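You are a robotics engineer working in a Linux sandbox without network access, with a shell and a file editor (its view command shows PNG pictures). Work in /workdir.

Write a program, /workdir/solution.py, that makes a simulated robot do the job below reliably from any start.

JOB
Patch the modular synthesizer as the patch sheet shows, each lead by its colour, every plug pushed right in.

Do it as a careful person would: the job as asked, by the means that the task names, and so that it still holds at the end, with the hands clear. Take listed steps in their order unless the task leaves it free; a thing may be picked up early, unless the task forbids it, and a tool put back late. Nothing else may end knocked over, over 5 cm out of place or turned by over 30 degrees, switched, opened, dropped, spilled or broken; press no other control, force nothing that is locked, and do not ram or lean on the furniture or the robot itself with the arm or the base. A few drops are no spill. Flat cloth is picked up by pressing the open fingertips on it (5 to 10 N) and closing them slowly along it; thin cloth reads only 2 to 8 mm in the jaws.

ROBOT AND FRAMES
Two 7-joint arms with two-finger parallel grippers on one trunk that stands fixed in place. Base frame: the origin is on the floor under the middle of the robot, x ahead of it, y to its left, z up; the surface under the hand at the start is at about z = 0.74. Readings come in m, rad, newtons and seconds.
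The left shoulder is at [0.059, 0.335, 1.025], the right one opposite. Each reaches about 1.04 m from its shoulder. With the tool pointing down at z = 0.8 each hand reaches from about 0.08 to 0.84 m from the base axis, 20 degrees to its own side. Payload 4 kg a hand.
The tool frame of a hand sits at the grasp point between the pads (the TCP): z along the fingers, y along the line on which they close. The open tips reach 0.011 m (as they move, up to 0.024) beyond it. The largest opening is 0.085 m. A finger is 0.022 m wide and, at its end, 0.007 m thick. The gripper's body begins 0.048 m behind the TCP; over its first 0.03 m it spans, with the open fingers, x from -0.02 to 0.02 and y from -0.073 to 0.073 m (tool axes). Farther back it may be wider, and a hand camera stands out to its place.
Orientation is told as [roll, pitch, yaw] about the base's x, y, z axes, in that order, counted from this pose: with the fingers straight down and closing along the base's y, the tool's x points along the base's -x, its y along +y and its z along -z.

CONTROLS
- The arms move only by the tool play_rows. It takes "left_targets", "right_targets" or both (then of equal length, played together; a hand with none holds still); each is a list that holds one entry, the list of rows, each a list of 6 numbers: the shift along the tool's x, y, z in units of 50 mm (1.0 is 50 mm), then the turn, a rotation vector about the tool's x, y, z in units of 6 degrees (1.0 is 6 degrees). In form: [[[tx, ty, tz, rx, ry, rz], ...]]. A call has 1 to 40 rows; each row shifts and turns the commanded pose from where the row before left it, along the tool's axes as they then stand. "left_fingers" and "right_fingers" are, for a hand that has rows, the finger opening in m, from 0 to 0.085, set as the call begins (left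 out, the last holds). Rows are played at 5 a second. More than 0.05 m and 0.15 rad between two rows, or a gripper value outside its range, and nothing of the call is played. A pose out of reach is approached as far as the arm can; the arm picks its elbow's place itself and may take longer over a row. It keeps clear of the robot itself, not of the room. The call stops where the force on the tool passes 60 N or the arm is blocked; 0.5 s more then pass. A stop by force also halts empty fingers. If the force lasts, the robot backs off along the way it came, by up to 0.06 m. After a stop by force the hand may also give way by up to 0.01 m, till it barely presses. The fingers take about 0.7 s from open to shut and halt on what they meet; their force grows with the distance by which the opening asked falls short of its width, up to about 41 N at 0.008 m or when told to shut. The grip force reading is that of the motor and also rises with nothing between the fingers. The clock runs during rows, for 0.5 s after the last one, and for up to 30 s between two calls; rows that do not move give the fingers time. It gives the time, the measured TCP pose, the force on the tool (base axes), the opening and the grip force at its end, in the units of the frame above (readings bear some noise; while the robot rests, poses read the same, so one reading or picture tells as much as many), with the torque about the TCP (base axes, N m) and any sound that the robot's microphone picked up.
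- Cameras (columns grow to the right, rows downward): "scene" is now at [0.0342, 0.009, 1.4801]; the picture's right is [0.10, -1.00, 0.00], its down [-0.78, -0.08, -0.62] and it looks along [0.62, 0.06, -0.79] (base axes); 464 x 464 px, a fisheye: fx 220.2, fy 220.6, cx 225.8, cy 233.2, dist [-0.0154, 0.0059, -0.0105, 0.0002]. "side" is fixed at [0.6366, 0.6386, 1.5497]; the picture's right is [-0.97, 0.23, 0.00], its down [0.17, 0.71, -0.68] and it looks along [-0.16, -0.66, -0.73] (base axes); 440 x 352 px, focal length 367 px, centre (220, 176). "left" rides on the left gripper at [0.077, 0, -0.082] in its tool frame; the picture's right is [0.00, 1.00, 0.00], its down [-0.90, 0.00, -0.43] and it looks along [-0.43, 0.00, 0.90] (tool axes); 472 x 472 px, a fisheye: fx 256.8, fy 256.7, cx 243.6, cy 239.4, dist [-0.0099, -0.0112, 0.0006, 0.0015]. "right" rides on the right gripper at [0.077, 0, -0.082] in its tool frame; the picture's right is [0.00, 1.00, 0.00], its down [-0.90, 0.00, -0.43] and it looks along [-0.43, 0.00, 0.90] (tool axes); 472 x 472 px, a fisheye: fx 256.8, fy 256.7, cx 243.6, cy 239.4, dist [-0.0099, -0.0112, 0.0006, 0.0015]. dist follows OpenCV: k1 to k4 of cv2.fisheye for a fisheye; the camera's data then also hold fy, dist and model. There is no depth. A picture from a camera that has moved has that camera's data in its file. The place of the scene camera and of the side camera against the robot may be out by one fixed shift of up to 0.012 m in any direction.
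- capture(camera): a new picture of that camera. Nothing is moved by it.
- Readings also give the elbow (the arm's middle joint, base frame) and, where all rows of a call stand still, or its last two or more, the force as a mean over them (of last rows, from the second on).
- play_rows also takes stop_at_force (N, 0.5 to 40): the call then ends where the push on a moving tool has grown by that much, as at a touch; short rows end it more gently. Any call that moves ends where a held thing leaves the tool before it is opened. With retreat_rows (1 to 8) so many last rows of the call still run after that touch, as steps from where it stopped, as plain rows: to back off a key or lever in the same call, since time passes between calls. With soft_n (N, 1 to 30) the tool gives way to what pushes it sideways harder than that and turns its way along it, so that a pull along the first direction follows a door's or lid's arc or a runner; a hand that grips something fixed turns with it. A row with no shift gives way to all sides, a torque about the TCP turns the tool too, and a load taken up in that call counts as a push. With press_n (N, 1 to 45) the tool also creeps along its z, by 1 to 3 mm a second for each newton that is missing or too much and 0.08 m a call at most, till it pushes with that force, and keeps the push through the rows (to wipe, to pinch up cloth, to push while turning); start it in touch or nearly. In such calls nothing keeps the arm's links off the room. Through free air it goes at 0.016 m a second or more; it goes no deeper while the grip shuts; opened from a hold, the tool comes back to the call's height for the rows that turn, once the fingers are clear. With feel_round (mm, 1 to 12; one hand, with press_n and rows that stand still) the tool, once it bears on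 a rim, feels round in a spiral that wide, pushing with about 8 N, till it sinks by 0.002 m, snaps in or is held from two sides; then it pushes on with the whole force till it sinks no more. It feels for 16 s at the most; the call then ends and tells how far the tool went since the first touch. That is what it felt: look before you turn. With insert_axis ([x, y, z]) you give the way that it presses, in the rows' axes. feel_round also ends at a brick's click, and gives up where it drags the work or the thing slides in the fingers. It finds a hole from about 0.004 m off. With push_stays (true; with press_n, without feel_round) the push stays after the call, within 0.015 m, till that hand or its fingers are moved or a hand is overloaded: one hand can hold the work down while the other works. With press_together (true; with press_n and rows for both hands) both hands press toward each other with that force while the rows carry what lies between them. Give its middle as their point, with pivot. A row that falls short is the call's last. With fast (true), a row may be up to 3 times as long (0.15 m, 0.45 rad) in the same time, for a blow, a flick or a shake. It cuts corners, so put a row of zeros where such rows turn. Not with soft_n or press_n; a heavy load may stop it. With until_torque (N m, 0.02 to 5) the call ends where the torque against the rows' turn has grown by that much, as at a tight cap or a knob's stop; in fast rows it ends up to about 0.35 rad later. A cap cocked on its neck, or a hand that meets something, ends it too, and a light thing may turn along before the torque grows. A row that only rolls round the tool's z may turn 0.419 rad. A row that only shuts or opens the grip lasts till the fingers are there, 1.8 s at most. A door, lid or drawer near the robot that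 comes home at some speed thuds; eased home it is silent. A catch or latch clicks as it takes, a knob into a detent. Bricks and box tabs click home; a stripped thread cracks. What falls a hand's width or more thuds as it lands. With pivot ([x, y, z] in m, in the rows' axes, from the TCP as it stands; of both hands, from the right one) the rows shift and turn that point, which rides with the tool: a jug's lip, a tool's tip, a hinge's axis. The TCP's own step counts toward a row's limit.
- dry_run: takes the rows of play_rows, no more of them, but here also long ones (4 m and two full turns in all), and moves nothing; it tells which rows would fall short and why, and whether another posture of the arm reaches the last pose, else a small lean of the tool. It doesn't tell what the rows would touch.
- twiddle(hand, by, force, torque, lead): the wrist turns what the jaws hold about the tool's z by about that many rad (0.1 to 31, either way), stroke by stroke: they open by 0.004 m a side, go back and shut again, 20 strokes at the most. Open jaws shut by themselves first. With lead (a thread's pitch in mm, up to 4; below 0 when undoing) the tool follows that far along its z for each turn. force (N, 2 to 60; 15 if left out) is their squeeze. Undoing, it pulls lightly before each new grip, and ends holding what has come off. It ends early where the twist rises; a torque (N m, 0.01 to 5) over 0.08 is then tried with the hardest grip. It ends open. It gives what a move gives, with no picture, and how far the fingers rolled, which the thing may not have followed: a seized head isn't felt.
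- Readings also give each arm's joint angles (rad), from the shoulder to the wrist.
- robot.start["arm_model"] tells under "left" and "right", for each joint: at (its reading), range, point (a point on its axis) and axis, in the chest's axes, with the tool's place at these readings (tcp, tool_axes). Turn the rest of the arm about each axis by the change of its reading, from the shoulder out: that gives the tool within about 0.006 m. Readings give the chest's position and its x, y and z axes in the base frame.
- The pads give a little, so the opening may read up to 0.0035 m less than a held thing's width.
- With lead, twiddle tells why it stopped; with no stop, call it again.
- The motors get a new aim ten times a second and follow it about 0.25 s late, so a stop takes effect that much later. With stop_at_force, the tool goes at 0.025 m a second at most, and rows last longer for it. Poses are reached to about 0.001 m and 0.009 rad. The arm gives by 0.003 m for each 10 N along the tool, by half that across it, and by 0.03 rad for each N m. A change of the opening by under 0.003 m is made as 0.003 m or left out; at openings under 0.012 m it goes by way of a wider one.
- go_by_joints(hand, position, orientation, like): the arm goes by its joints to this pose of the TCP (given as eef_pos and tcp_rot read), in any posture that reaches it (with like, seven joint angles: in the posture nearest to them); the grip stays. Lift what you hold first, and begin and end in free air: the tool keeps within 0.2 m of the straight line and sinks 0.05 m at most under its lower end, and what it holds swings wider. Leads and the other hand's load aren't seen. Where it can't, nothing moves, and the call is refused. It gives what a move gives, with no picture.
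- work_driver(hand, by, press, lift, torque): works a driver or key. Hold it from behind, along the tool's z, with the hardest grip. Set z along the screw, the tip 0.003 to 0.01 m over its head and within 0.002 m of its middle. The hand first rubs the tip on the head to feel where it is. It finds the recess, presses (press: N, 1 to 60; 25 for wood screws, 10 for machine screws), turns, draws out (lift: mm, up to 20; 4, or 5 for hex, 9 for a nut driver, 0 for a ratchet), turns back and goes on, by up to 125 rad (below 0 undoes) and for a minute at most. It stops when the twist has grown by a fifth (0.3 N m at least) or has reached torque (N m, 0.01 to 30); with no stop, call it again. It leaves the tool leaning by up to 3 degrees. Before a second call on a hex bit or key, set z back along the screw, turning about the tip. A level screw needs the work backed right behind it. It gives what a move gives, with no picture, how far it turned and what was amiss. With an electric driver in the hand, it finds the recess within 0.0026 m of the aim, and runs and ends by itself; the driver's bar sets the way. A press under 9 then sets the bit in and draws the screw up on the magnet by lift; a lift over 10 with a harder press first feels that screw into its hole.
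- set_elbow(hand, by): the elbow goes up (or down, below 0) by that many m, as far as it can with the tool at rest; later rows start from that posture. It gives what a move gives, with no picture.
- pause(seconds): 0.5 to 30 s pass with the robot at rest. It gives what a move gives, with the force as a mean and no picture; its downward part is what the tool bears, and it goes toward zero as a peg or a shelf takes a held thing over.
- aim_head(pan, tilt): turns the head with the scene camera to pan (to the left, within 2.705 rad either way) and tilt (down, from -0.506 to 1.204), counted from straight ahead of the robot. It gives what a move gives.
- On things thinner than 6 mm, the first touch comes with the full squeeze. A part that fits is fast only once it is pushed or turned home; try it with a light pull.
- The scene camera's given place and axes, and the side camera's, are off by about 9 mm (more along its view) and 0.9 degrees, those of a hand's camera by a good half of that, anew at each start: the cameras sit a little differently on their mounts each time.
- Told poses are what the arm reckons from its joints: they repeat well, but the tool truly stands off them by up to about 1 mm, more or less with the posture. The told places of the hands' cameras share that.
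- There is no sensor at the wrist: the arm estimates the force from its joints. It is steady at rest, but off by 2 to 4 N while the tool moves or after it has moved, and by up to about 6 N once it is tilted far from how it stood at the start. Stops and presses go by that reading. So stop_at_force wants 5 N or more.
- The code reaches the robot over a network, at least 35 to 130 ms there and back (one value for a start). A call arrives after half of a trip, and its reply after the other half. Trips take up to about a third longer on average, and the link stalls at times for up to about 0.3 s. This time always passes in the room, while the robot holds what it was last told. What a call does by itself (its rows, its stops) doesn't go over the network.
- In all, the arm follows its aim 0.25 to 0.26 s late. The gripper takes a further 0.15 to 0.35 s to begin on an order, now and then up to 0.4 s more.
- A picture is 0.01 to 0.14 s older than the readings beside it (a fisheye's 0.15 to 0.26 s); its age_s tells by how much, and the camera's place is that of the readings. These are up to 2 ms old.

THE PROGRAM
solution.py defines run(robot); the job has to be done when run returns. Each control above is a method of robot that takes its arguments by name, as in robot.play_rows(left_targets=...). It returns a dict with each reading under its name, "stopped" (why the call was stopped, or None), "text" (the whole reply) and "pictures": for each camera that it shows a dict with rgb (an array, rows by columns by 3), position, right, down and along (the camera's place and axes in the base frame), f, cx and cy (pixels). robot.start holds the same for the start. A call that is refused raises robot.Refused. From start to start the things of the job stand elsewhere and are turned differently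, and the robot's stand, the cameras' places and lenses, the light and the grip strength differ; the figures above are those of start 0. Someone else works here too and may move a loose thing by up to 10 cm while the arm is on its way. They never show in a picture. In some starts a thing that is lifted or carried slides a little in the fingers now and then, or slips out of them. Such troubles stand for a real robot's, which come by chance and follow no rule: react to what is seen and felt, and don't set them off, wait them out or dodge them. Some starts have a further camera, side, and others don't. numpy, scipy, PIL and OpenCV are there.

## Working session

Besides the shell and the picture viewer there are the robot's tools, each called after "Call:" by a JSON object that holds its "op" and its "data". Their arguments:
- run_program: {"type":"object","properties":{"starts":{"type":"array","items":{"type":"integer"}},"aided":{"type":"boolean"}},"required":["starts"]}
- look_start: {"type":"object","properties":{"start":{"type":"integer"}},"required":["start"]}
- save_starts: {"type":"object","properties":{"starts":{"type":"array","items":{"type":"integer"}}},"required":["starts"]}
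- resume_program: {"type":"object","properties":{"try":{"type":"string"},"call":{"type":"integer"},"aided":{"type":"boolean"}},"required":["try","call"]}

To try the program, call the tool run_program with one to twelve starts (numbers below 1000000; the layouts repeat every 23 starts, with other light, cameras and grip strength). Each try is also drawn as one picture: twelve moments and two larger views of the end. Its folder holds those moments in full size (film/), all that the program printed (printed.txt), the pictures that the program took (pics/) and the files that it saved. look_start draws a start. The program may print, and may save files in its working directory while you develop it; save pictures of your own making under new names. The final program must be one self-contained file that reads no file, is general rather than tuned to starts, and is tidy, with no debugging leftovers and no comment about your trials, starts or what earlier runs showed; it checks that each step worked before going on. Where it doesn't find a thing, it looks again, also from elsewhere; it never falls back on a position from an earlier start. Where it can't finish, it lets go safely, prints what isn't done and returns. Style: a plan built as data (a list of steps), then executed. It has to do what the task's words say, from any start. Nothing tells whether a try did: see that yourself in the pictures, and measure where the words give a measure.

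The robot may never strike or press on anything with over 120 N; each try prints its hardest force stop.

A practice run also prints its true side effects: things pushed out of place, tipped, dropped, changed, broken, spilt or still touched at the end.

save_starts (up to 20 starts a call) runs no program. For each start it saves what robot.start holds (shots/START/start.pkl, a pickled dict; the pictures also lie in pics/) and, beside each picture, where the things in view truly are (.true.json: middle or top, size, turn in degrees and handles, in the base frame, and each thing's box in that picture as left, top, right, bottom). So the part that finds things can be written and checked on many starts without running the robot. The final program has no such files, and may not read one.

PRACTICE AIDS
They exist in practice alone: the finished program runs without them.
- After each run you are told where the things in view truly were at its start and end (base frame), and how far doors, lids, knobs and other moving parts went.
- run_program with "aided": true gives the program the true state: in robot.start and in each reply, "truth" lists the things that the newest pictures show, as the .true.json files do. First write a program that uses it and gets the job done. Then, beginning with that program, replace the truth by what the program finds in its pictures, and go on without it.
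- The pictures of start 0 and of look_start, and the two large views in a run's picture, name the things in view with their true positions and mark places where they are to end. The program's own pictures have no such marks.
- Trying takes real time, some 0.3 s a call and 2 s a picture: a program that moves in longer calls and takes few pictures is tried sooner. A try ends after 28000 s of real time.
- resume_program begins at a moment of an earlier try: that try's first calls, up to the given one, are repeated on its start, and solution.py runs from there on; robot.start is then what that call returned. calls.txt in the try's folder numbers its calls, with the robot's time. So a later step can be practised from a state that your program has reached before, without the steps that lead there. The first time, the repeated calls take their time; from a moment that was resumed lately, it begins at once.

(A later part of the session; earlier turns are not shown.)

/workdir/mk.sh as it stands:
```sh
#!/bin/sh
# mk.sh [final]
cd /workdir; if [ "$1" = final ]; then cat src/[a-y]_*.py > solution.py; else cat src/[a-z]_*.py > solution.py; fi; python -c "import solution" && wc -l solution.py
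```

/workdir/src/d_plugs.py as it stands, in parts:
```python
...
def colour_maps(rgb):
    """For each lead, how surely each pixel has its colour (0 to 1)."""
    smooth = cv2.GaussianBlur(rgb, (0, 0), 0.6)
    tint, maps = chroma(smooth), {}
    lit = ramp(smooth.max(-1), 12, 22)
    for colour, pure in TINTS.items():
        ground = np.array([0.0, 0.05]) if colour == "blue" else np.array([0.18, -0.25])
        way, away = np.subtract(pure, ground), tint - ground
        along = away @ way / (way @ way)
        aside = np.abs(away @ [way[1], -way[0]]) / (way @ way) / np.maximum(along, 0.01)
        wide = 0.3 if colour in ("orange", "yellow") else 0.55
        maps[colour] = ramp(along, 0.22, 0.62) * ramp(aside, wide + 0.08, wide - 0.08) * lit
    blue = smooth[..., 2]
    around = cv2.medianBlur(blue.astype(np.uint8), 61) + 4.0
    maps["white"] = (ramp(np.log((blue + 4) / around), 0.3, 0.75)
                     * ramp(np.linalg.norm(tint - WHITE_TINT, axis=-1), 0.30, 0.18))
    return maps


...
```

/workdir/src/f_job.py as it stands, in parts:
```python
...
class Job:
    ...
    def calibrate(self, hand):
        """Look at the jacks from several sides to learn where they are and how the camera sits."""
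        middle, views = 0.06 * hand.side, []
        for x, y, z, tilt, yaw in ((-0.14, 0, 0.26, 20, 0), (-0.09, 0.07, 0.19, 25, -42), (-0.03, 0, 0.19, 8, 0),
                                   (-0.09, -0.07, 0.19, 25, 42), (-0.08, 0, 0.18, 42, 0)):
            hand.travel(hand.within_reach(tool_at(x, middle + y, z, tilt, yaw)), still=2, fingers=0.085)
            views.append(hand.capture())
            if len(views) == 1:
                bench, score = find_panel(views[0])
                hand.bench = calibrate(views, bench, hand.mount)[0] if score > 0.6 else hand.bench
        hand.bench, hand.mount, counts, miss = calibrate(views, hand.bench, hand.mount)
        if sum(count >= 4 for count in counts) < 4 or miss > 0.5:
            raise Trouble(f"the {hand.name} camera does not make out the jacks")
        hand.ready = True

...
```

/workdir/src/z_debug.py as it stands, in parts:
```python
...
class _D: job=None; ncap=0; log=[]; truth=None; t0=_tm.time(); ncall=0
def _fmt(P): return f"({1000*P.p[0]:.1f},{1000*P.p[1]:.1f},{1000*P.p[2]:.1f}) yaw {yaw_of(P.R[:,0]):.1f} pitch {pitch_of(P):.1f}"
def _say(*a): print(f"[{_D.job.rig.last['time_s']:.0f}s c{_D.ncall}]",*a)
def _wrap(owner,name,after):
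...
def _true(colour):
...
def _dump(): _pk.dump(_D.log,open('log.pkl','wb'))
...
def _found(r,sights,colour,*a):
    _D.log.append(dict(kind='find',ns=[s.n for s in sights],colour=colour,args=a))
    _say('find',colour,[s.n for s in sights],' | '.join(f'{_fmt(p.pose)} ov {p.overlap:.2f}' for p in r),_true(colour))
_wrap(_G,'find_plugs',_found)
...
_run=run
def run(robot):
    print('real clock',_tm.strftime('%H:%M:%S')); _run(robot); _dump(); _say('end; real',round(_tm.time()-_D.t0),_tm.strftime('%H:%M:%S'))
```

Call:
{"op": "run_program", "data": {"starts": [0,2,4,21], "aided": true}}

```text
start 0: the program ran to its end; ended at 62 s after 27 calls; force stops 0; side effects: none; picture: runs/014_start0/film.png
truly, at the start (base frame, m): yellow patch lead middle [0.436, 0.32, 0.742]; yellow patch plug middle [0.546, 0.339, 0.746], turned -94.0 degrees; yellow patch plug middle [0.541, 0.285, 0.746], turned -94.0 degrees; green patch lead middle [0.528, 0.168, 0.743]; green patch plug middle [0.632, 0.206, 0.746], turned -84.0 degrees; green patch plug middle [0.638, 0.153, 0.746], turned -84.0 degrees; red patch lead middle [0.468, 0.091, 0.743]; red patch plug middle [0.579, 0.095, 0.746], turned -101.0 degrees; red patch plug middle [0.568, 0.043, 0.746], turned -103.0 degrees; white patch lead middle [0.557, 0.026, 0.744]; white patch plug middle [0.659, 0.082, 0.746], turned -74.0 degrees; white patch plug middle [0.661, 0.028, 0.746], turned -73.0 degrees; blue patch lead middle [0.558, -0.048, 0.744]; blue patch plug middle [0.661, -0.032, 0.746], turned -96.0 degrees; blue patch plug middle [0.668, -0.085, 0.746], turned -97.0 degrees; orange patch lead middle [0.591, -0.342, 0.743]
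truly, at the end (base frame, m): yellow patch lead middle [0.436, 0.32, 0.742]; yellow patch plug middle [0.546, 0.339, 0.746], turned -94.0 degrees; yellow patch plug middle [0.541, 0.285, 0.746], turned -94.0 degrees; green patch lead middle [0.528, 0.168, 0.743]; green patch plug middle [0.632, 0.206, 0.746], turned -84.0 degrees; green patch plug middle [0.638, 0.153, 0.746], turned -84.0 degrees; red patch lead middle [0.468, 0.091, 0.743]; red patch plug middle [0.579, 0.095, 0.746], turned -101.0 degrees; red patch plug middle [0.568, 0.043, 0.746], turned -103.0 degrees; white patch lead middle [0.557, 0.026, 0.744]; white patch plug middle [0.659, 0.082, 0.746], turned -74.0 degrees; white patch plug middle [0.661, 0.028, 0.746], turned -73.0 degrees; blue patch lead middle [0.558, -0.048, 0.744]; blue patch plug middle [0.661, -0.032, 0.746], turned -96.0 degrees; blue patch plug middle [0.668, -0.085, 0.746], turned -97.0 degrees; orange patch lead middle [0.591, -0.342, 0.743]
-0.54 -1.84]
[37s c12] calib [0.7025 0.0202 0.7387] 0.18 [ 1.3566 -1.0171  0.0186] [-0.4497  0.5748 -0.3824] [15, 11, 11, 13, 15] 0.126 real 25
[40s c13]    q left [ 0.37  0.59 -0.48  1.4  -2.12 -0.85 -1.28]
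the sheet shows {'red': [0, 2], 'yellow': [1, 8], 'blue': [4, 6], 'green': [7, 10], 'orange': [9, 11], 'white': [12, 13]}
[42s c15]    q left [ 0.28  0.69 -0.68  1.13 -2.54 -1.31 -0.92]
[42s c16] find red [16] (-136.1,23.5,6.0) yaw -12.0 pitch 0.0 ov 0.89 | (-126.1,75.4,6.0) yaw -10.8 pitch 0.0 ov 0.85    TRUE (-125.7,75.7,7.3) yaw -11 tilt 0 | (-136.9,23.8,7.3) yaw -13 tilt 0
[42s c16] find yellow [16] (-163.0,265.3,6.0) yaw -2.8 pitch 0.0 ov 0.85 | (-159.3,319.6,6.0) yaw -1.2 pitch 0.0 ov 0.84    TRUE (-158.0,319.5,7.3) yaw -4 tilt 0 | (-163.2,265.5,7.3) yaw -4 tilt 0
[42s c16] find blue [16] (-42.9,-52.5,6.0) yaw -5.8 pitch 0.0 ov 0.83 | (-35.6,-106.3,6.0) yaw -7.9 pitch 0.0 ov 0.83    TRUE (-44.2,-51.8,7.3) yaw -6 tilt 0 | (-37.3,-104.7,7.3) yaw -7 tilt 0
[42s c16] find green [16] (-66.8,131.8,6.0) yaw 6.7 pitch -0.0 ov 0.83 | (-72.3,185.8,6.0) yaw 7.5 pitch -0.0 ov 0.83    TRUE (-72.4,185.8,7.3) yaw 6 tilt 0 | (-66.6,132.8,7.3) yaw 6 tilt 0
[42s c16] find orange [16] (-23.3,-302.2,6.0) yaw 17.8 pitch -0.0 ov 0.84 | (-4.3,-352.1,6.0) yaw 17.2 pitch -0.0 ov 0.83    TRUE 
[42s c16] find white [16] (-46.7,59.7,6.0) yaw 16.1 pitch -0.0 ov 0.82 | (-44.9,5.3,6.0) yaw 15.9 pitch -0.0 ov 0.82 | (-135.7,-441.5,6.0) yaw -171.4 pitch 0.0 ov 0.69 | (-113.5,-440.3,6.0) yaw -0.7 pitch 0.0 ov 0.60 | (-98.7,-439.7,6.0) yaw -2.7 pitch -0.0 ov 0.57    TRUE (-45.7,61.3,7.3) yaw 16 tilt 0 | (-43.9,7.2,7.3) yaw 17 tilt 1
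[48s c17]    q left [-0.91  0.3  -0.61  1.57 -2.93 -1.12 -0.17]
[52s c18]    q right [ 0.2   0.6  -0.7   1.39 -2.45 -1.09 -1.03]
[52s c19] calib [0.6968 0.0203 0.7404] 0.19 [-0.0016 -0.2927  0.2888] [0.0278 0.0994 0.101 ] [15] 0.04 real 38
[54s c20]    q right [ 0.64  0.93 -0.39  0.91 -2.38 -1.42 -1.76]
[57s c22]    q right [ 0.23  0.97 -0.7   0.85 -2.48 -1.37 -0.75]
[59s c24]    q right [-0.3   0.75 -1.01  1.63 -2.36 -0.72 -0.2 ]
[62s c26]    q right [ 0.91  0.6   0.34  1.78 -2.21 -0.31 -1.52]
[62s c27] calib [0.7016 0.0193 0.7393] -0.05 [-1.4307  1.5788  4.5806] [-0.0696  0.0951  0.296 ] [15, 13, 11, 11, 14] 0.095 real 47
[62s c27] plan [('red', 2), ('red', 0), ('white', 12), ('white', 13), ('blue', 6), ('blue', 4), ('green', 7), ('green', 10), ('yellow', 1), ('yellow', 8), ('orange', 11), ('orange', 9), (None, None)]
[62s c27] end; real 47 03:07:41

start 2: the program ran to its end; ended at 63 s after 27 calls; force stops 0; side effects: none; picture: runs/014_start2/film.png
truly, at the start (base frame, m): yellow patch lead middle [0.409, 0.328, 0.741]; yellow patch plug middle [0.517, 0.354, 0.746], turned -91.0 degrees; yellow patch plug middle [0.516, 0.3, 0.746], turned -91.0 degrees; green patch lead middle [0.544, 0.329, 0.743]; green patch plug middle [0.653, 0.359, 0.746], turned -117.0 degrees; green patch plug middle [0.629, 0.311, 0.746], turned -117.0 degrees; red patch lead middle [0.534, 0.204, 0.743]; red patch plug middle [0.645, 0.209, 0.746], turned -101.0 degrees; red patch plug middle [0.634, 0.156, 0.746], turned -101.0 degrees; white patch lead middle [0.522, 0.005, 0.744]; white patch plug middle [0.61, 0.075, 0.746], turned -65.0 degrees; white patch plug middle [0.629, 0.025, 0.746], turned -66.0 degrees; blue patch lead middle [0.457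, -0.065, 0.745]; blue patch plug middle [0.544, 0.002, 0.747], turned -67.0 degrees; blue patch plug middle [0.57, -0.053, 0.746], turned -71.0 degrees; orange patch lead middle [0.538, -0.05, 0.743]
truly, at the end (base frame, m): yellow patch lead middle [0.409, 0.328, 0.741]; yellow patch plug middle [0.517, 0.354, 0.746], turned -91.0 degrees; yellow patch plug middle [0.516, 0.3, 0.746], turned -91.0 degrees; green patch lead middle [0.544, 0.329, 0.743]; green patch plug middle [0.653, 0.359, 0.746], turned -117.0 degrees; green patch plug middle [0.629, 0.311, 0.746], turned -117.0 degrees; red patch lead middle [0.534, 0.204, 0.743]; red patch plug middle [0.645, 0.209, 0.746], turned -101.0 degrees; red patch plug middle [0.634, 0.156, 0.746], turned -101.0 degrees; white patch lead middle [0.522, 0.005, 0.744]; white patch plug middle [0.61, 0.075, 0.746], turned -65.0 degrees; white patch plug middle [0.629, 0.025, 0.746], turned -66.0 degrees; blue patch lead middle [0.457, -0.065, 0.745]; blue patch plug middle [0.544, 0.002, 0.747], turned -67.0 degrees; blue patch plug middle [0.57, -0.053, 0.746], turned -71.0 degrees; orange patch lead middle [0.538, -0.05, 0.743]
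5.3905 -4.8981] [ 0.4225 -0.2687  0.1875] [15, 11, 11, 13, 15] 0.074 real 26
[42s c13]    q left [ 0.15  0.48 -0.5   1.59 -2.14 -0.68 -1.19]
the sheet shows {'red': [0, 2], 'yellow': [1, 8], 'blue': [4, 6], 'green': [7, 10], 'orange': [9, 11], 'white': [12, 13]}
[44s c15]    q left [ 0.02  0.56 -0.72  1.35 -2.6  -1.18 -0.78]
[44s c16] find red [16] (-69.4,36.0,6.0) yaw -11.3 pitch -0.0 ov 0.87 | (-58.4,89.2,6.0) yaw -10.5 pitch -0.0 ov 0.83    TRUE (-58.9,89.4,6.1) yaw -11 tilt 0 | (-69.8,36.4,6.1) yaw -11 tilt 0
[44s c16] find yellow [16] (-185.8,233.3,6.0) yaw 0.5 pitch 0.0 ov 0.85 | (-186.7,179.2,6.0) yaw 1.1 pitch 0.0 ov 0.82    TRUE (-187.2,233.8,6.1) yaw -1 tilt 0 | (-188.1,179.8,6.1) yaw -1 tilt 0
[44s c16] find blue [16] (-157.8,-120.1,6.0) yaw 22.6 pitch -0.0 ov 0.80 | (-132.6,-175.5,6.0) yaw 17.5 pitch 0.0 ov 0.77    TRUE (-159.4,-119.2,7.1) yaw 23 tilt 4 | (-133.3,-174.0,6.1) yaw 19 tilt 2
[44s c16] find green [16] (-74.2,191.7,6.0) yaw -26.2 pitch 0.0 ov 0.82 | (-49.0,240.1,6.0) yaw -25.4 pitch 0.0 ov 0.81    TRUE (-50.9,240.1,6.1) yaw -27 tilt 0 | (-74.8,192.0,6.1) yaw -27 tilt 0
[44s c16] find orange [16] (-71.8,-228.7,6.0) yaw -20.5 pitch -0.0 ov 0.78 | (-54.5,-178.1,6.0) yaw -19.3 pitch -0.0 ov 0.78    TRUE 
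[44s c16] find white [16] (-92.9,-47.6,6.0) yaw 23.7 pitch -0.0 ov 0.81 | (-73.8,-97.8,6.0) yaw 22.1 pitch -0.0 ov 0.76 | (-119.3,-444.8,6.0) yaw 177.1 pitch 0.0 ov 0.72 | (-103.8,-444.6,6.0) yaw 6.3 pitch -0.0 ov 0.72 | (-89.5,-445.0,6.0) yaw 176.8 pitch 0.0 ov 0.72 | (-142.4,-444.3,6.0) yaw 175.9 pitch 0.0 ov 0.69    TRUE (-93.4,-46.2,6.1) yaw 25 tilt 0 | (-74.4,-96.1,6.1) yaw 24 tilt 2
[49s c17]    q left [-0.93  0.31 -0.63  1.57 -2.92 -1.12 -0.17]
[53s c18]    q right [ 0.44  0.76 -0.67  1.08 -2.38 -1.27 -1.11]
[53s c19] calib [0.7013 0.1217 0.7401] 0.16 [-0.     -0.0493  0.0483] [-0.0001 -0.2186 -0.2236] [15] 0.033 real 38
[56s c20]    q right [ 0.77  1.07 -0.42  0.61 -2.35 -1.58 -1.75]
[58s c22]    q right [ 0.43  1.07 -0.7   0.61 -2.44 -1.48 -0.8 ]
[61s c24]    q right [-0.03  0.81 -0.95  1.47 -2.29 -0.8  -0.37]
[63s c26]    q right [ 0.83  0.72  0.    1.51 -2.13 -0.61 -1.59]
[63s c27] calib [0.7022 0.1219 0.7405] 0.09 [0.0153 0.3155 0.2479] [-0.0848 -0.1918 -0.1491] [15, 12, 12, 11, 14] 0.096 real 47
[63s c27] plan [('red', 2), ('red', 0), ('blue', 6), ('blue', 4), ('white', 12), ('white', 13), ('green', 7), ('green', 10), ('yellow', 1), ('yellow', 8), ('orange', 11), ('orange', 9), (None, None)]
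[63s c27] end; real 47 03:07:43

start 4: the program ran to its end; ended at 43 s after 16 calls; force stops 0; side effects: none; picture: runs/014_start4/film.png
truly, at the start (base frame, m): yellow patch lead middle [0.736, -0.172, 0.744]; yellow patch plug middle [0.844, -0.197, 0.746], turned -117.0 degrees; yellow patch plug middle [0.819, -0.245, 0.746], turned -117.0 degrees; green patch lead middle [0.701, -0.237, 0.744]; green patch plug middle [0.751, -0.335, 0.746], turned -167.0 degrees; green patch plug middle [0.699, -0.348, 0.746], turned -167.0 degrees; red patch lead middle [0.557, -0.294, 0.743]; red patch plug middle [0.647, -0.359, 0.746], turned -140.0 degrees; red patch plug middle [0.605, -0.394, 0.746], turned -140.0 degrees; white patch lead middle [0.502, -0.448, 0.745]; white patch plug middle [0.604, -0.486, 0.746], turned -124.0 degrees; white patch plug middle [0.574, -0.531, 0.746], turned -124.0 degrees; blue patch lead middle [0.415, -0.372, 0.743]; blue patch plug middle [0.514, -0.423, 0.746], turned -131.0 degrees; blue patch plug middle [0.479, -0.464, 0.746], turned -131.0 degrees; orange patch lead middle [0.341, -0.549, 0.743]
truly, at the end (base frame, m): yellow patch lead middle [0.736, -0.172, 0.744]; yellow patch plug middle [0.844, -0.197, 0.746], turned -117.0 degrees; yellow patch plug middle [0.819, -0.245, 0.746], turned -117.0 degrees; green patch lead middle [0.701, -0.237, 0.744]; green patch plug middle [0.751, -0.335, 0.746], turned -167.0 degrees; green patch plug middle [0.699, -0.348, 0.746], turned -167.0 degrees; red patch lead middle [0.557, -0.294, 0.743]; red patch plug middle [0.647, -0.359, 0.746], turned -140.0 degrees; red patch plug middle [0.605, -0.394, 0.746], turned -140.0 degrees; white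 patch lead middle [0.502, -0.448, 0.745]; white patch plug middle [0.604, -0.486, 0.746], turned -124.0 degrees; white patch plug middle [0.574, -0.531, 0.746], turned -124.0 degrees; blue patch lead middle [0.415, -0.372, 0.743]; blue patch plug middle [0.514, -0.423, 0.746], turned -131.0 degrees; blue patch plug middle [0.479, -0.464, 0.746], turned -131.0 degrees; orange patch lead middle [0.341, -0.549, 0.743]
real clock 03:06:52
[28s c3]    q right [-0.25  0.22 -0.3   1.84 -2.73 -0.9  -1.06]
[28s c4] calib [ 0.6519 -0.4836  0.7376] -45.07 [-0.0016  1.6216 -1.6104] [-0.1854  0.0065  0.0067] [15] 0.036 real 17
[31s c5]    q right [ 0.05  0.65 -0.08  1.42 -2.61 -1.15 -1.87]
[33s c7]    q right [-0.53  0.64 -0.42  1.43 -2.77 -1.03 -0.77]
[36s c9]    q right [-1.17  0.45 -0.88  2.01 -2.69 -0.45 -0.01]
[38s c11]    q right [ 0.67  0.55  0.9   2.16 -2.22 -0.08 -1.66]
[38s c12] calib [ 0.6503 -0.4829  0.7393] -44.91 [-1.1783  1.7227 -3.9453] [-0.2307  0.0822 -0.1578] [15, 13, 11, 11, 14] 0.111 real 26
[41s c13]    q right [ 0.37  0.37  0.47  1.72 -2.57 -0.61 -1.17]
the sheet shows {'red': [0, 2], 'yellow': [1, 8], 'blue': [4, 6], 'green': [7, 10], 'orange': [9, 11], 'white': [12, 13]}
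[43s c15]    q right [ 0.05  0.37  0.13  1.51 -3.01 -1.08 -0.77]
[43s c16] find red [16] (-97.7,29.4,6.0) yaw -5.4 pitch -0.0 ov 0.86 | (-92.7,83.2,6.0) yaw -5.1 pitch -0.0 ov 0.84    TRUE (-92.3,85.7,6.7) yaw -5 tilt 0 | (-97.3,31.2,6.7) yaw -5 tilt 0
[43s c16] find yellow [16] (-52.4,284.5,6.0) yaw 17.2 pitch -0.0 ov 0.87 | (-69.5,335.6,6.0) yaw 17.5 pitch -0.0 ov 0.85 | (-170.3,241.8,6.0) yaw 7.1 pitch 0.0 ov 0.57    TRUE (-67.1,338.5,6.7) yaw 18 tilt 0 | (-50.9,286.8,6.7) yaw 18 tilt 0
[43s c16] find blue [16] (-140.9,-55.5,6.0) yaw 3.6 pitch 0.0 ov 0.85 | (-137.4,-110.7,6.0) yaw 1.5 pitch 0.0 ov 0.83    TRUE (-141.3,-54.0,6.7) yaw 4 tilt 0 | (-137.1,-107.7,6.7) yaw 4 tilt 0
[43s c16] find green [16] (-63.5,129.9,6.0) yaw -30.7 pitch 0.0 ov 0.81 | (-34.3,175.5,6.0) yaw -30.7 pitch 0.0 ov 0.80    TRUE (-35.2,177.2,6.7) yaw -32 tilt 0 | (-62.9,131.3,6.7) yaw -32 tilt 0
[43s c16] find orange [16] (-82.7,-327.9,6.0) yaw -21.6 pitch -0.0 ov 0.83 | (-65.1,-277.0,6.0) yaw -20.6 pitch -0.0 ov 0.83    TRUE 
[43s c16] find white [16] (-146.2,-444.3,6.0) yaw -172.2 pitch 0.0 ov 0.79 | (-85.6,-445.4,6.0) yaw -9.7 pitch -0.0 ov 0.78 | (-103.8,-445.8,6.0) yaw 174.2 pitch 0.0 ov 0.75 | (-123.0,-445.7,6.0) yaw 175.5 pitch 0.0 ov 0.75    TRUE (-33.1,-35.3,6.7) yaw 11 tilt 0 | (-22.5,-88.4,6.7) yaw 11 tilt 0
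[43s c16] plan [('red', 2), ('red', 0), ('blue', 6), ('blue', 4), ('green', 7), ('green', 10), ('yellow', 1), ('yellow', 8), ('orange', 11), ('orange', 9), ('white', 13), ('white', 12), (None, None)]
[43s c16] end; real 32 03:07:24

start 21: the program ran to its end; ended at 42 s after 16 calls; force stops 0; side effects: none; picture: runs/014_start21/film.png
truly, at the start (base frame, m): yellow patch lead middle [0.197, 0.678, 0.743]; yellow patch plug middle [0.299, 0.724, 0.746], turned -80.0 degrees; yellow patch plug middle [0.308, 0.671, 0.746], turned -80.0 degrees; green patch lead middle [0.31, 0.552, 0.743]; green patch plug middle [0.365, 0.648, 0.746], turned -44.0 degrees; green patch plug middle [0.404, 0.61, 0.746], turned -44.0 degrees; red patch lead middle [0.435, 0.41, 0.743]; red patch plug middle [0.451, 0.52, 0.746], turned -23.0 degrees; red patch plug middle [0.501, 0.499, 0.746], turned -23.0 degrees; white patch lead middle [0.575, 0.365, 0.743]; white patch plug middle [0.581, 0.475, 0.746], turned -17.0 degrees; white patch plug middle [0.633, 0.459, 0.746], turned -17.0 degrees; blue patch lead middle [0.5, 0.263, 0.743]; blue patch plug middle [0.575, 0.344, 0.746], turned -57.0 degrees; blue patch plug middle [0.605, 0.299, 0.746], turned -57.0 degrees; orange patch lead middle [0.78, 0.243, 0.743]
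truly, at the end (base frame, m): yellow patch lead middle [0.197, 0.678, 0.743]; yellow patch plug middle [0.299, 0.724, 0.746], turned -80.0 degrees; yellow patch plug middle [0.308, 0.671, 0.746], turned -80.0 degrees; green patch lead middle [0.31, 0.552, 0.743]; green patch plug middle [0.365, 0.648, 0.746], turned -44.0 degrees; green patch plug middle [0.404, 0.61, 0.746], turned -44.0 degrees; red patch lead middle [0.435, 0.41, 0.743]; red patch plug middle [0.451, 0.52, 0.746], turned -23.0 degrees; red patch plug middle [0.501, 0.499, 0.746], turned -23.0 degrees; white patch lead middle [0.575, 0.365, 0.743]; white patch plug middle [0.581, 0.475, 0.746], turned -17.0 degrees; white patch plug middle [0.633, 0.459, 0.746], turned -17.0 degrees; blue patch lead middle [0.5, 0.263, 0.743]; blue patch plug middle [0.575, 0.344, 0.746], turned -57.0 degrees; blue patch plug middle [0.605, 0.299, 0.746], turned -57.0 degrees; orange patch lead middle [0.78, 0.243, 0.743]
real clock 03:06:47
[26s c3]    q left [-0.64  0.22 -0.46  1.86 -2.76 -0.82 -0.79]
[26s c4] calib [0.5875 0.5457 0.7401] 44.83 [ 0.0005 -0.0816  0.0805] [0.0137 0.427  0.437 ] [15] 0.028 real 16
[28s c5]    q left [-1.57  0.5  -1.08  2.05 -2.7  -0.49  0.22]
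[31s c7]    q left [-0.81  0.59 -0.58  1.56 -2.69 -1.   -0.69]
[33s c9]    q left [-0.2   0.53 -0.24  1.66 -2.49 -1.04 -1.88]
[36s c11]    q left [-0.24  0.34 -0.06  2.27 -1.29 -0.42 -2.32]
[36s c12] calib [0.5895 0.5456 0.739 ] 45.17 [-5.1909 -0.3856  1.1403] [-0.0243  1.0182  0.228 ] [15, 11, 12, 13, 15] 0.164 real 24
[39s c13]    q left [-0.38  0.26 -0.3   1.88 -2.17 -0.64 -1.38]
the sheet shows {'red': [0, 2], 'yellow': [1, 8], 'blue': [4, 6], 'green': [7, 10], 'orange': [9, 11], 'white': [12, 13]}
[42s c15]    q left [-0.62  0.3  -0.56  1.67 -2.78 -1.04 -0.86]
[42s c16] find red [16] (-97.4,27.1,6.0) yaw 22.3 pitch -0.0 ov 0.89 | (-118.1,77.1,6.0) yaw 22.8 pitch -0.0 ov 0.86    TRUE (-118.1,79.3,7.0) yaw 22 tilt 0 | (-97.7,29.0,7.0) yaw 22 tilt 0
[42s c16] find yellow [16] (-113.2,289.9,6.0) yaw -32.4 pitch 0.0 ov 0.85 | (-81.8,334.6,6.0) yaw -31.1 pitch 0.0 ov 0.85    TRUE (-80.3,333.2,7.0) yaw -35 tilt 0 | (-111.5,289.5,7.0) yaw -35 tilt 0
[42s c16] find blue [16] (-154.5,-133.8,6.0) yaw -12.3 pitch 0.0 ov 0.81 | (-164.9,-186.7,6.0) yaw -13.4 pitch 0.0 ov 0.78    TRUE (-155.6,-131.3,7.0) yaw -12 tilt 1 | (-166.4,-184.3,7.0) yaw -12 tilt 0
[42s c16] find green [16] (-88.2,176.5,6.0) yaw 2.1 pitch -0.0 ov 0.82 | (-89.2,230.7,6.0) yaw 2.6 pitch -0.0 ov 0.82    TRUE (-88.1,231.4,7.0) yaw 1 tilt 0 | (-87.6,176.9,7.0) yaw 1 tilt 0
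[42s c16] find orange [16] (29.7,-355.2,6.0) yaw 7.0 pitch -0.0 ov 0.83 | (18.4,-303.2,6.0) yaw 7.1 pitch -0.0 ov 0.82    TRUE 
[42s c16] find white [16] (-57.3,-47.2,6.0) yaw 27.3 pitch -0.0 ov 0.80 | (-32.3,-95.6,6.0) yaw 26.0 pitch -0.0 ov 0.76 | (-129.0,-439.7,6.0) yaw -172.9 pitch 0.0 ov 0.68 | (-116.6,-439.5,6.0) yaw -1.1 pitch -0.0 ov 0.65 | (-104.7,-438.8,6.0) yaw -0.5 pitch -0.0 ov 0.62 | (-90.2,-437.9,6.0) yaw 0.0 pitch -0.0 ov 0.61    TRUE (-58.3,-44.9,7.0) yaw 28 tilt 0 | (-32.9,-93.1,7.0) yaw 28 tilt 0
[42s c16] plan [('red', 2), ('red', 0), ('blue', 6), ('blue', 4), ('white', 12), ('white', 13), ('green', 7), ('green', 10), ('yellow', 1), ('yellow', 8), ('orange', 11), ('orange', 9), (None, None)]
[42s c16] end; real 32 03:07:19
```

```bash
cd /workdir; for r in $(ls -d runs/* | tail -4); do echo $r; cut -c1-330 $r/printed.txt; done
```

```text
runs/014_start0
real clock 03:06:54
[27s c3]    q left [ 0.13  0.56 -0.7   1.46 -2.46 -1.06 -1.02]
[27s c4] calib [0.7011 0.0164 0.7389] -0.5 [-0.0011  0.76   -0.7457] [-0.0791  0.1326  0.1353] [15] 0.04 real 16
[30s c5]    q left [-0.4   0.76 -1.03  1.64 -2.4  -0.71 -0.09]
[33s c7]    q left [ 0.17  0.94 -0.68  0.91 -2.51 -1.33 -0.71]
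[35s c9]    q left [ 0.57  0.87 -0.38  1.05 -2.4  -1.33 -1.75]
[37s c11]    q left [ 0.44  0.58 -0.26  1.84 -1.7  -0.54 -1.84]
[37s c12] calib [0.7025 0.0202 0.7387] 0.18 [ 1.3566 -1.0171  0.0186] [-0.4497  0.5748 -0.3824] [15, 11, 11, 13, 15] 0.126 real 25
[40s c13]    q left [ 0.37  0.59 -0.48  1.4  -2.12 -0.85 -1.28]
the sheet shows {'red': [0, 2], 'yellow': [1, 8], 'blue': [4, 6], 'green': [7, 10], 'orange': [9, 11], 'white': [12, 13]}
[42s c15]    q left [ 0.28  0.69 -0.68  1.13 -2.54 -1.31 -0.92]
[42s c16] find red [16] (-136.1,23.5,6.0) yaw -12.0 pitch 0.0 ov 0.89 | (-126.1,75.4,6.0) yaw -10.8 pitch 0.0 ov 0.85    TRUE (-125.7,75.7,7.3) yaw -11 tilt 0 | (-136.9,23.8,7.3) yaw -13 tilt 0
[42s c16] find yellow [16] (-163.0,265.3,6.0) yaw -2.8 pitch 0.0 ov 0.85 | (-159.3,319.6,6.0) yaw -1.2 pitch 0.0 ov 0.84    TRUE (-158.0,319.5,7.3) yaw -4 tilt 0 | (-163.2,265.5,7.3) yaw -4 tilt 0
[42s c16] find blue [16] (-42.9,-52.5,6.0) yaw -5.8 pitch 0.0 ov 0.83 | (-35.6,-106.3,6.0) yaw -7.9 pitch 0.0 ov 0.83    TRUE (-44.2,-51.8,7.3) yaw -6 tilt 0 | (-37.3,-104.7,7.3) yaw -7 tilt 0
[42s c16] find green [16] (-66.8,131.8,6.0) yaw 6.7 pitch -0.0 ov 0.83 | (-72.3,185.8,6.0) yaw 7.5 pitch -0.0 ov 0.83    TRUE (-72.4,185.8,7.3) yaw 6 tilt 0 | (-66.6,132.8,7.3) yaw 6 tilt 0
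[42s c16] find orange [16] (-23.3,-302.2,6.0) yaw 17.8 pitch -0.0 ov 0.84 | (-4.3,-352.1,6.0) yaw 17.2 pitch -0.0 ov 0.83    TRUE 
[42s c16] find white [16] (-46.7,59.7,6.0) yaw 16.1 pitch -0.0 ov 0.82 | (-44.9,5.3,6.0) yaw 15.9 pitch -0.0 ov 0.82 | (-135.7,-441.5,6.0) yaw -171.4 pitch 0.0 ov 0.69 | (-113.5,-440.3,6.0) yaw -0.7 pitch 0.0 ov 0.60 | (-98.7,-439.7,6.0) yaw -2.7 pitch -0.0 ov 0.57    TRUE (-45.7,61.3,7.3) yaw 16 tilt 0 | (-43.9,7.2,7.3) yaw 17 
[48s c17]    q left [-0.91  0.3  -0.61  1.57 -2.93 -1.12 -0.17]
[52s c18]    q right [ 0.2   0.6  -0.7   1.39 -2.45 -1.09 -1.03]
[52s c19] calib [0.6968 0.0203 0.7404] 0.19 [-0.0016 -0.2927  0.2888] [0.0278 0.0994 0.101 ] [15] 0.04 real 38
[54s c20]    q right [ 0.64  0.93 -0.39  0.91 -2.38 -1.42 -1.76]
[57s c22]    q right [ 0.23  0.97 -0.7   0.85 -2.48 -1.37 -0.75]
[59s c24]    q right [-0.3   0.75 -1.01  1.63 -2.36 -0.72 -0.2 ]
[62s c26]    q right [ 0.91  0.6   0.34  1.78 -2.21 -0.31 -1.52]
[62s c27] calib [0.7016 0.0193 0.7393] -0.05 [-1.4307  1.5788  4.5806] [-0.0696  0.0951  0.296 ] [15, 13, 11, 11, 14] 0.095 real 47
[62s c27] plan [('red', 2), ('red', 0), ('white', 12), ('white', 13), ('blue', 6), ('blue', 4), ('green', 7), ('green', 10), ('yellow', 1), ('yellow', 8), ('orange', 11), ('orange', 9), (None, None)]
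[62s c27] end; real 47 03:07:41
runs/014_start2
real clock 03:06:56
[28s c3]    q left [-0.12  0.48 -0.71  1.58 -2.56 -0.94 -0.78]
[28s c4] calib [0.7032 0.1224 0.7375] 0.29 [-0.0008  1.6963 -1.6464] [-0.1573 -0.0743 -0.0762] [15] 0.045 real 17
[31s c5]    q left [-0.65  0.76 -1.07  1.68 -2.49 -0.71  0.16]
[34s c7]    q left [-0.04  0.86 -0.66  1.1  -2.56 -1.22 -0.59]
[36s c9]    q left [ 0.41  0.72 -0.33  1.34 -2.42 -1.14 -1.71]
[39s c11]    q left [ 0.32  0.48 -0.1   2.   -1.45 -0.31 -1.98]
[39s c12] calib [0.7013 0.12   0.7399] -0.1 [-1.4308  5.3905 -4.8981] [ 0.4225 -0.2687  0.1875] [15, 11, 11, 13, 15] 0.074 real 26
[42s c13]    q left [ 0.15  0.48 -0.5   1.59 -2.14 -0.68 -1.19]
the sheet shows {'red': [0, 2], 'yellow': [1, 8], 'blue': [4, 6], 'green': [7, 10], 'orange': [9, 11], 'white': [12, 13]}
[44s c15]    q left [ 0.02  0.56 -0.72  1.35 -2.6  -1.18 -0.78]
[44s c16] find red [16] (-69.4,36.0,6.0) yaw -11.3 pitch -0.0 ov 0.87 | (-58.4,89.2,6.0) yaw -10.5 pitch -0.0 ov 0.83    TRUE (-58.9,89.4,6.1) yaw -11 tilt 0 | (-69.8,36.4,6.1) yaw -11 tilt 0
[44s c16] find yellow [16] (-185.8,233.3,6.0) yaw 0.5 pitch 0.0 ov 0.85 | (-186.7,179.2,6.0) yaw 1.1 pitch 0.0 ov 0.82    TRUE (-187.2,233.8,6.1) yaw -1 tilt 0 | (-188.1,179.8,6.1) yaw -1 tilt 0
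[44s c16] find blue [16] (-157.8,-120.1,6.0) yaw 22.6 pitch -0.0 ov 0.80 | (-132.6,-175.5,6.0) yaw 17.5 pitch 0.0 ov 0.77    TRUE (-159.4,-119.2,7.1) yaw 23 tilt 4 | (-133.3,-174.0,6.1) yaw 19 tilt 2
[44s c16] find green [16] (-74.2,191.7,6.0) yaw -26.2 pitch 0.0 ov 0.82 | (-49.0,240.1,6.0) yaw -25.4 pitch 0.0 ov 0.81    TRUE (-50.9,240.1,6.1) yaw -27 tilt 0 | (-74.8,192.0,6.1) yaw -27 tilt 0
[44s c16] find orange [16] (-71.8,-228.7,6.0) yaw -20.5 pitch -0.0 ov 0.78 | (-54.5,-178.1,6.0) yaw -19.3 pitch -0.0 ov 0.78    TRUE 
[44s c16] find white [16] (-92.9,-47.6,6.0) yaw 23.7 pitch -0.0 ov 0.81 | (-73.8,-97.8,6.0) yaw 22.1 pitch -0.0 ov 0.76 | (-119.3,-444.8,6.0) yaw 177.1 pitch 0.0 ov 0.72 | (-103.8,-444.6,6.0) yaw 6.3 pitch -0.0 ov 0.72 | (-89.5,-445.0,6.0) yaw 176.8 pitch 0.0 ov 0.72 | (-142.4,-444.3,6.0) yaw 175.9 pitch 0.0 ov 0.69    TRUE (-93
[49s c17]    q left [-0.93  0.31 -0.63  1.57 -2.92 -1.12 -0.17]
[53s c18]    q right [ 0.44  0.76 -0.67  1.08 -2.38 -1.27 -1.11]
[53s c19] calib [0.7013 0.1217 0.7401] 0.16 [-0.     -0.0493  0.0483] [-0.0001 -0.2186 -0.2236] [15] 0.033 real 38
[56s c20]    q right [ 0.77  1.07 -0.42  0.61 -2.35 -1.58 -1.75]
[58s c22]    q right [ 0.43  1.07 -0.7   0.61 -2.44 -1.48 -0.8 ]
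[61s c24]    q right [-0.03  0.81 -0.95  1.47 -2.29 -0.8  -0.37]
[63s c26]    q right [ 0.83  0.72  0.    1.51 -2.13 -0.61 -1.59]
[63s c27] calib [0.7022 0.1219 0.7405] 0.09 [0.0153 0.3155 0.2479] [-0.0848 -0.1918 -0.1491] [15, 12, 12, 11, 14] 0.096 real 47
[63s c27] plan [('red', 2), ('red', 0), ('blue', 6), ('blue', 4), ('white', 12), ('white', 13), ('green', 7), ('green', 10), ('yellow', 1), ('yellow', 8), ('orange', 11), ('orange', 9), (None, None)]
[63s c27] end; real 47 03:07:43
runs/014_start21
real clock 03:06:47
[26s c3]    q left [-0.64  0.22 -0.46  1.86 -2.76 -0.82 -0.79]
[26s c4] calib [0.5875 0.5457 0.7401] 44.83 [ 0.0005 -0.0816  0.0805] [0.0137 0.427  0.437 ] [15] 0.028 real 16
[28s c5]    q left [-1.57  0.5  -1.08  2.05 -2.7  -0.49  0.22]
[31s c7]    q left [-0.81  0.59 -0.58  1.56 -2.69 -1.   -0.69]
[33s c9]    q left [-0.2   0.53 -0.24  1.66 -2.49 -1.04 -1.88]
[36s c11]    q left [-0.24  0.34 -0.06  2.27 -1.29 -0.42 -2.32]
[36s c12] calib [0.5895 0.5456 0.739 ] 45.17 [-5.1909 -0.3856  1.1403] [-0.0243  1.0182  0.228 ] [15, 11, 12, 13, 15] 0.164 real 24
[39s c13]    q left [-0.38  0.26 -0.3   1.88 -2.17 -0.64 -1.38]
the sheet shows {'red': [0, 2], 'yellow': [1, 8], 'blue': [4, 6], 'green': [7, 10], 'orange': [9, 11], 'white': [12, 13]}
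[42s c15]    q left [-0.62  0.3  -0.56  1.67 -2.78 -1.04 -0.86]
[42s c16] find red [16] (-97.4,27.1,6.0) yaw 22.3 pitch -0.0 ov 0.89 | (-118.1,77.1,6.0) yaw 22.8 pitch -0.0 ov 0.86    TRUE (-118.1,79.3,7.0) yaw 22 tilt 0 | (-97.7,29.0,7.0) yaw 22 tilt 0
[42s c16] find yellow [16] (-113.2,289.9,6.0) yaw -32.4 pitch 0.0 ov 0.85 | (-81.8,334.6,6.0) yaw -31.1 pitch 0.0 ov 0.85    TRUE (-80.3,333.2,7.0) yaw -35 tilt 0 | (-111.5,289.5,7.0) yaw -35 tilt 0
[42s c16] find blue [16] (-154.5,-133.8,6.0) yaw -12.3 pitch 0.0 ov 0.81 | (-164.9,-186.7,6.0) yaw -13.4 pitch 0.0 ov 0.78    TRUE (-155.6,-131.3,7.0) yaw -12 tilt 1 | (-166.4,-184.3,7.0) yaw -12 tilt 0
[42s c16] find green [16] (-88.2,176.5,6.0) yaw 2.1 pitch -0.0 ov 0.82 | (-89.2,230.7,6.0) yaw 2.6 pitch -0.0 ov 0.82    TRUE (-88.1,231.4,7.0) yaw 1 tilt 0 | (-87.6,176.9,7.0) yaw 1 tilt 0
[42s c16] find orange [16] (29.7,-355.2,6.0) yaw 7.0 pitch -0.0 ov 0.83 | (18.4,-303.2,6.0) yaw 7.1 pitch -0.0 ov 0.82    TRUE 
[42s c16] find white [16] (-57.3,-47.2,6.0) yaw 27.3 pitch -0.0 ov 0.80 | (-32.3,-95.6,6.0) yaw 26.0 pitch -0.0 ov 0.76 | (-129.0,-439.7,6.0) yaw -172.9 pitch 0.0 ov 0.68 | (-116.6,-439.5,6.0) yaw -1.1 pitch -0.0 ov 0.65 | (-104.7,-438.8,6.0) yaw -0.5 pitch -0.0 ov 0.62 | (-90.2,-437.9,6.0) yaw 0.0 pitch -0.0 ov 0.61    TRUE (-5
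[42s c16] plan [('red', 2), ('red', 0), ('blue', 6), ('blue', 4), ('white', 12), ('white', 13), ('green', 7), ('green', 10), ('yellow', 1), ('yellow', 8), ('orange', 11), ('orange', 9), (None, None)]
[42s c16] end; real 32 03:07:19
runs/014_start4
real clock 03:06:52
[28s c3]    q right [-0.25  0.22 -0.3   1.84 -2.73 -0.9  -1.06]
[28s c4] calib [ 0.6519 -0.4836  0.7376] -45.07 [-0.0016  1.6216 -1.6104] [-0.1854  0.0065  0.0067] [15] 0.036 real 17
[31s c5]    q right [ 0.05  0.65 -0.08  1.42 -2.61 -1.15 -1.87]
[33s c7]    q right [-0.53  0.64 -0.42  1.43 -2.77 -1.03 -0.77]
[36s c9]    q right [-1.17  0.45 -0.88  2.01 -2.69 -0.45 -0.01]
[38s c11]    q right [ 0.67  0.55  0.9   2.16 -2.22 -0.08 -1.66]
[38s c12] calib [ 0.6503 -0.4829  0.7393] -44.91 [-1.1783  1.7227 -3.9453] [-0.2307  0.0822 -0.1578] [15, 13, 11, 11, 14] 0.111 real 26
[41s c13]    q right [ 0.37  0.37  0.47  1.72 -2.57 -0.61 -1.17]
the sheet shows {'red': [0, 2], 'yellow': [1, 8], 'blue': [4, 6], 'green': [7, 10], 'orange': [9, 11], 'white': [12, 13]}
[43s c15]    q right [ 0.05  0.37  0.13  1.51 -3.01 -1.08 -0.77]
[43s c16] find red [16] (-97.7,29.4,6.0) yaw -5.4 pitch -0.0 ov 0.86 | (-92.7,83.2,6.0) yaw -5.1 pitch -0.0 ov 0.84    TRUE (-92.3,85.7,6.7) yaw -5 tilt 0 | (-97.3,31.2,6.7) yaw -5 tilt 0
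[43s c16] find yellow [16] (-52.4,284.5,6.0) yaw 17.2 pitch -0.0 ov 0.87 | (-69.5,335.6,6.0) yaw 17.5 pitch -0.0 ov 0.85 | (-170.3,241.8,6.0) yaw 7.1 pitch 0.0 ov 0.57    TRUE (-67.1,338.5,6.7) yaw 18 tilt 0 | (-50.9,286.8,6.7) yaw 18 tilt 0
[43s c16] find blue [16] (-140.9,-55.5,6.0) yaw 3.6 pitch 0.0 ov 0.85 | (-137.4,-110.7,6.0) yaw 1.5 pitch 0.0 ov 0.83    TRUE (-141.3,-54.0,6.7) yaw 4 tilt 0 | (-137.1,-107.7,6.7) yaw 4 tilt 0
[43s c16] find green [16] (-63.5,129.9,6.0) yaw -30.7 pitch 0.0 ov 0.81 | (-34.3,175.5,6.0) yaw -30.7 pitch 0.0 ov 0.80    TRUE (-35.2,177.2,6.7) yaw -32 tilt 0 | (-62.9,131.3,6.7) yaw -32 tilt 0
[43s c16] find orange [16] (-82.7,-327.9,6.0) yaw -21.6 pitch -0.0 ov 0.83 | (-65.1,-277.0,6.0) yaw -20.6 pitch -0.0 ov 0.83    TRUE 
[43s c16] find white [16] (-146.2,-444.3,6.0) yaw -172.2 pitch 0.0 ov 0.79 | (-85.6,-445.4,6.0) yaw -9.7 pitch -0.0 ov 0.78 | (-103.8,-445.8,6.0) yaw 174.2 pitch 0.0 ov 0.75 | (-123.0,-445.7,6.0) yaw 175.5 pitch 0.0 ov 0.75    TRUE (-33.1,-35.3,6.7) yaw 11 tilt 0 | (-22.5,-88.4,6.7) yaw 11 tilt 0
[43s c16] plan [('red', 2), ('red', 0), ('blue', 6), ('blue', 4), ('green', 7), ('green', 10), ('yellow', 1), ('yellow', 8), ('orange', 11), ('orange', 9), ('white', 13), ('white', 12), (None, None)]
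[43s c16] end; real 32 03:07:24
```

```bash
cd /workdir && python - <<'E'
s=open('src/d_plugs.py').read()
s=s.replace('''    around = cv2.medianBlur(blue.astype(np.uint8), 61) + 4.0
''','''    around = np.maximum(cv2.medianBlur(blue.astype(np.uint8), 61), cv2.morphologyEx(blue, cv2.MORPH_OPEN, np.ones((27, 27)))) + 4
''')
open('src/d_plugs.py','w').write(s)
s=open('src/f_job.py').read()
s=s.replace("(-0.08, 0, 0.18, 42, 0)","(-0.06, 0, 0.18, 36, 0)")
open('src/f_job.py','w').write(s)
s=open('src/z_debug.py').read()
s=s.replace('''def _say(*a): print(f"[{_D.job.rig.last['time_s']:.0f}s c{_D.ncall}]",*a)''','''import builtins as _bi
def _say(*a):
    with open('log.txt','a') as f: _bi.print(f"[{_D.job.rig.last['time_s']:.0f}s c{_D.ncall}]",*a,file=f)
def print(*a): _say('>>',*a)''')
s=s.replace("print('real clock',_tm.strftime('%H:%M:%S')); _run(robot); _dump(); _say('end; real',round(_tm.time()-_D.t0),_tm.strftime('%H:%M:%S'))","_run(robot); _dump(); _bi.print('seated',len(_D.job.seated),'real',round(_tm.time()-_D.t0))")
s=s.replace("for p in r),_true(colour))","for p in r[:3]),_true(colour))")
open('src/z_debug.py','w').write(s)
E
./mk.sh
```

```text
1002 solution.py
```

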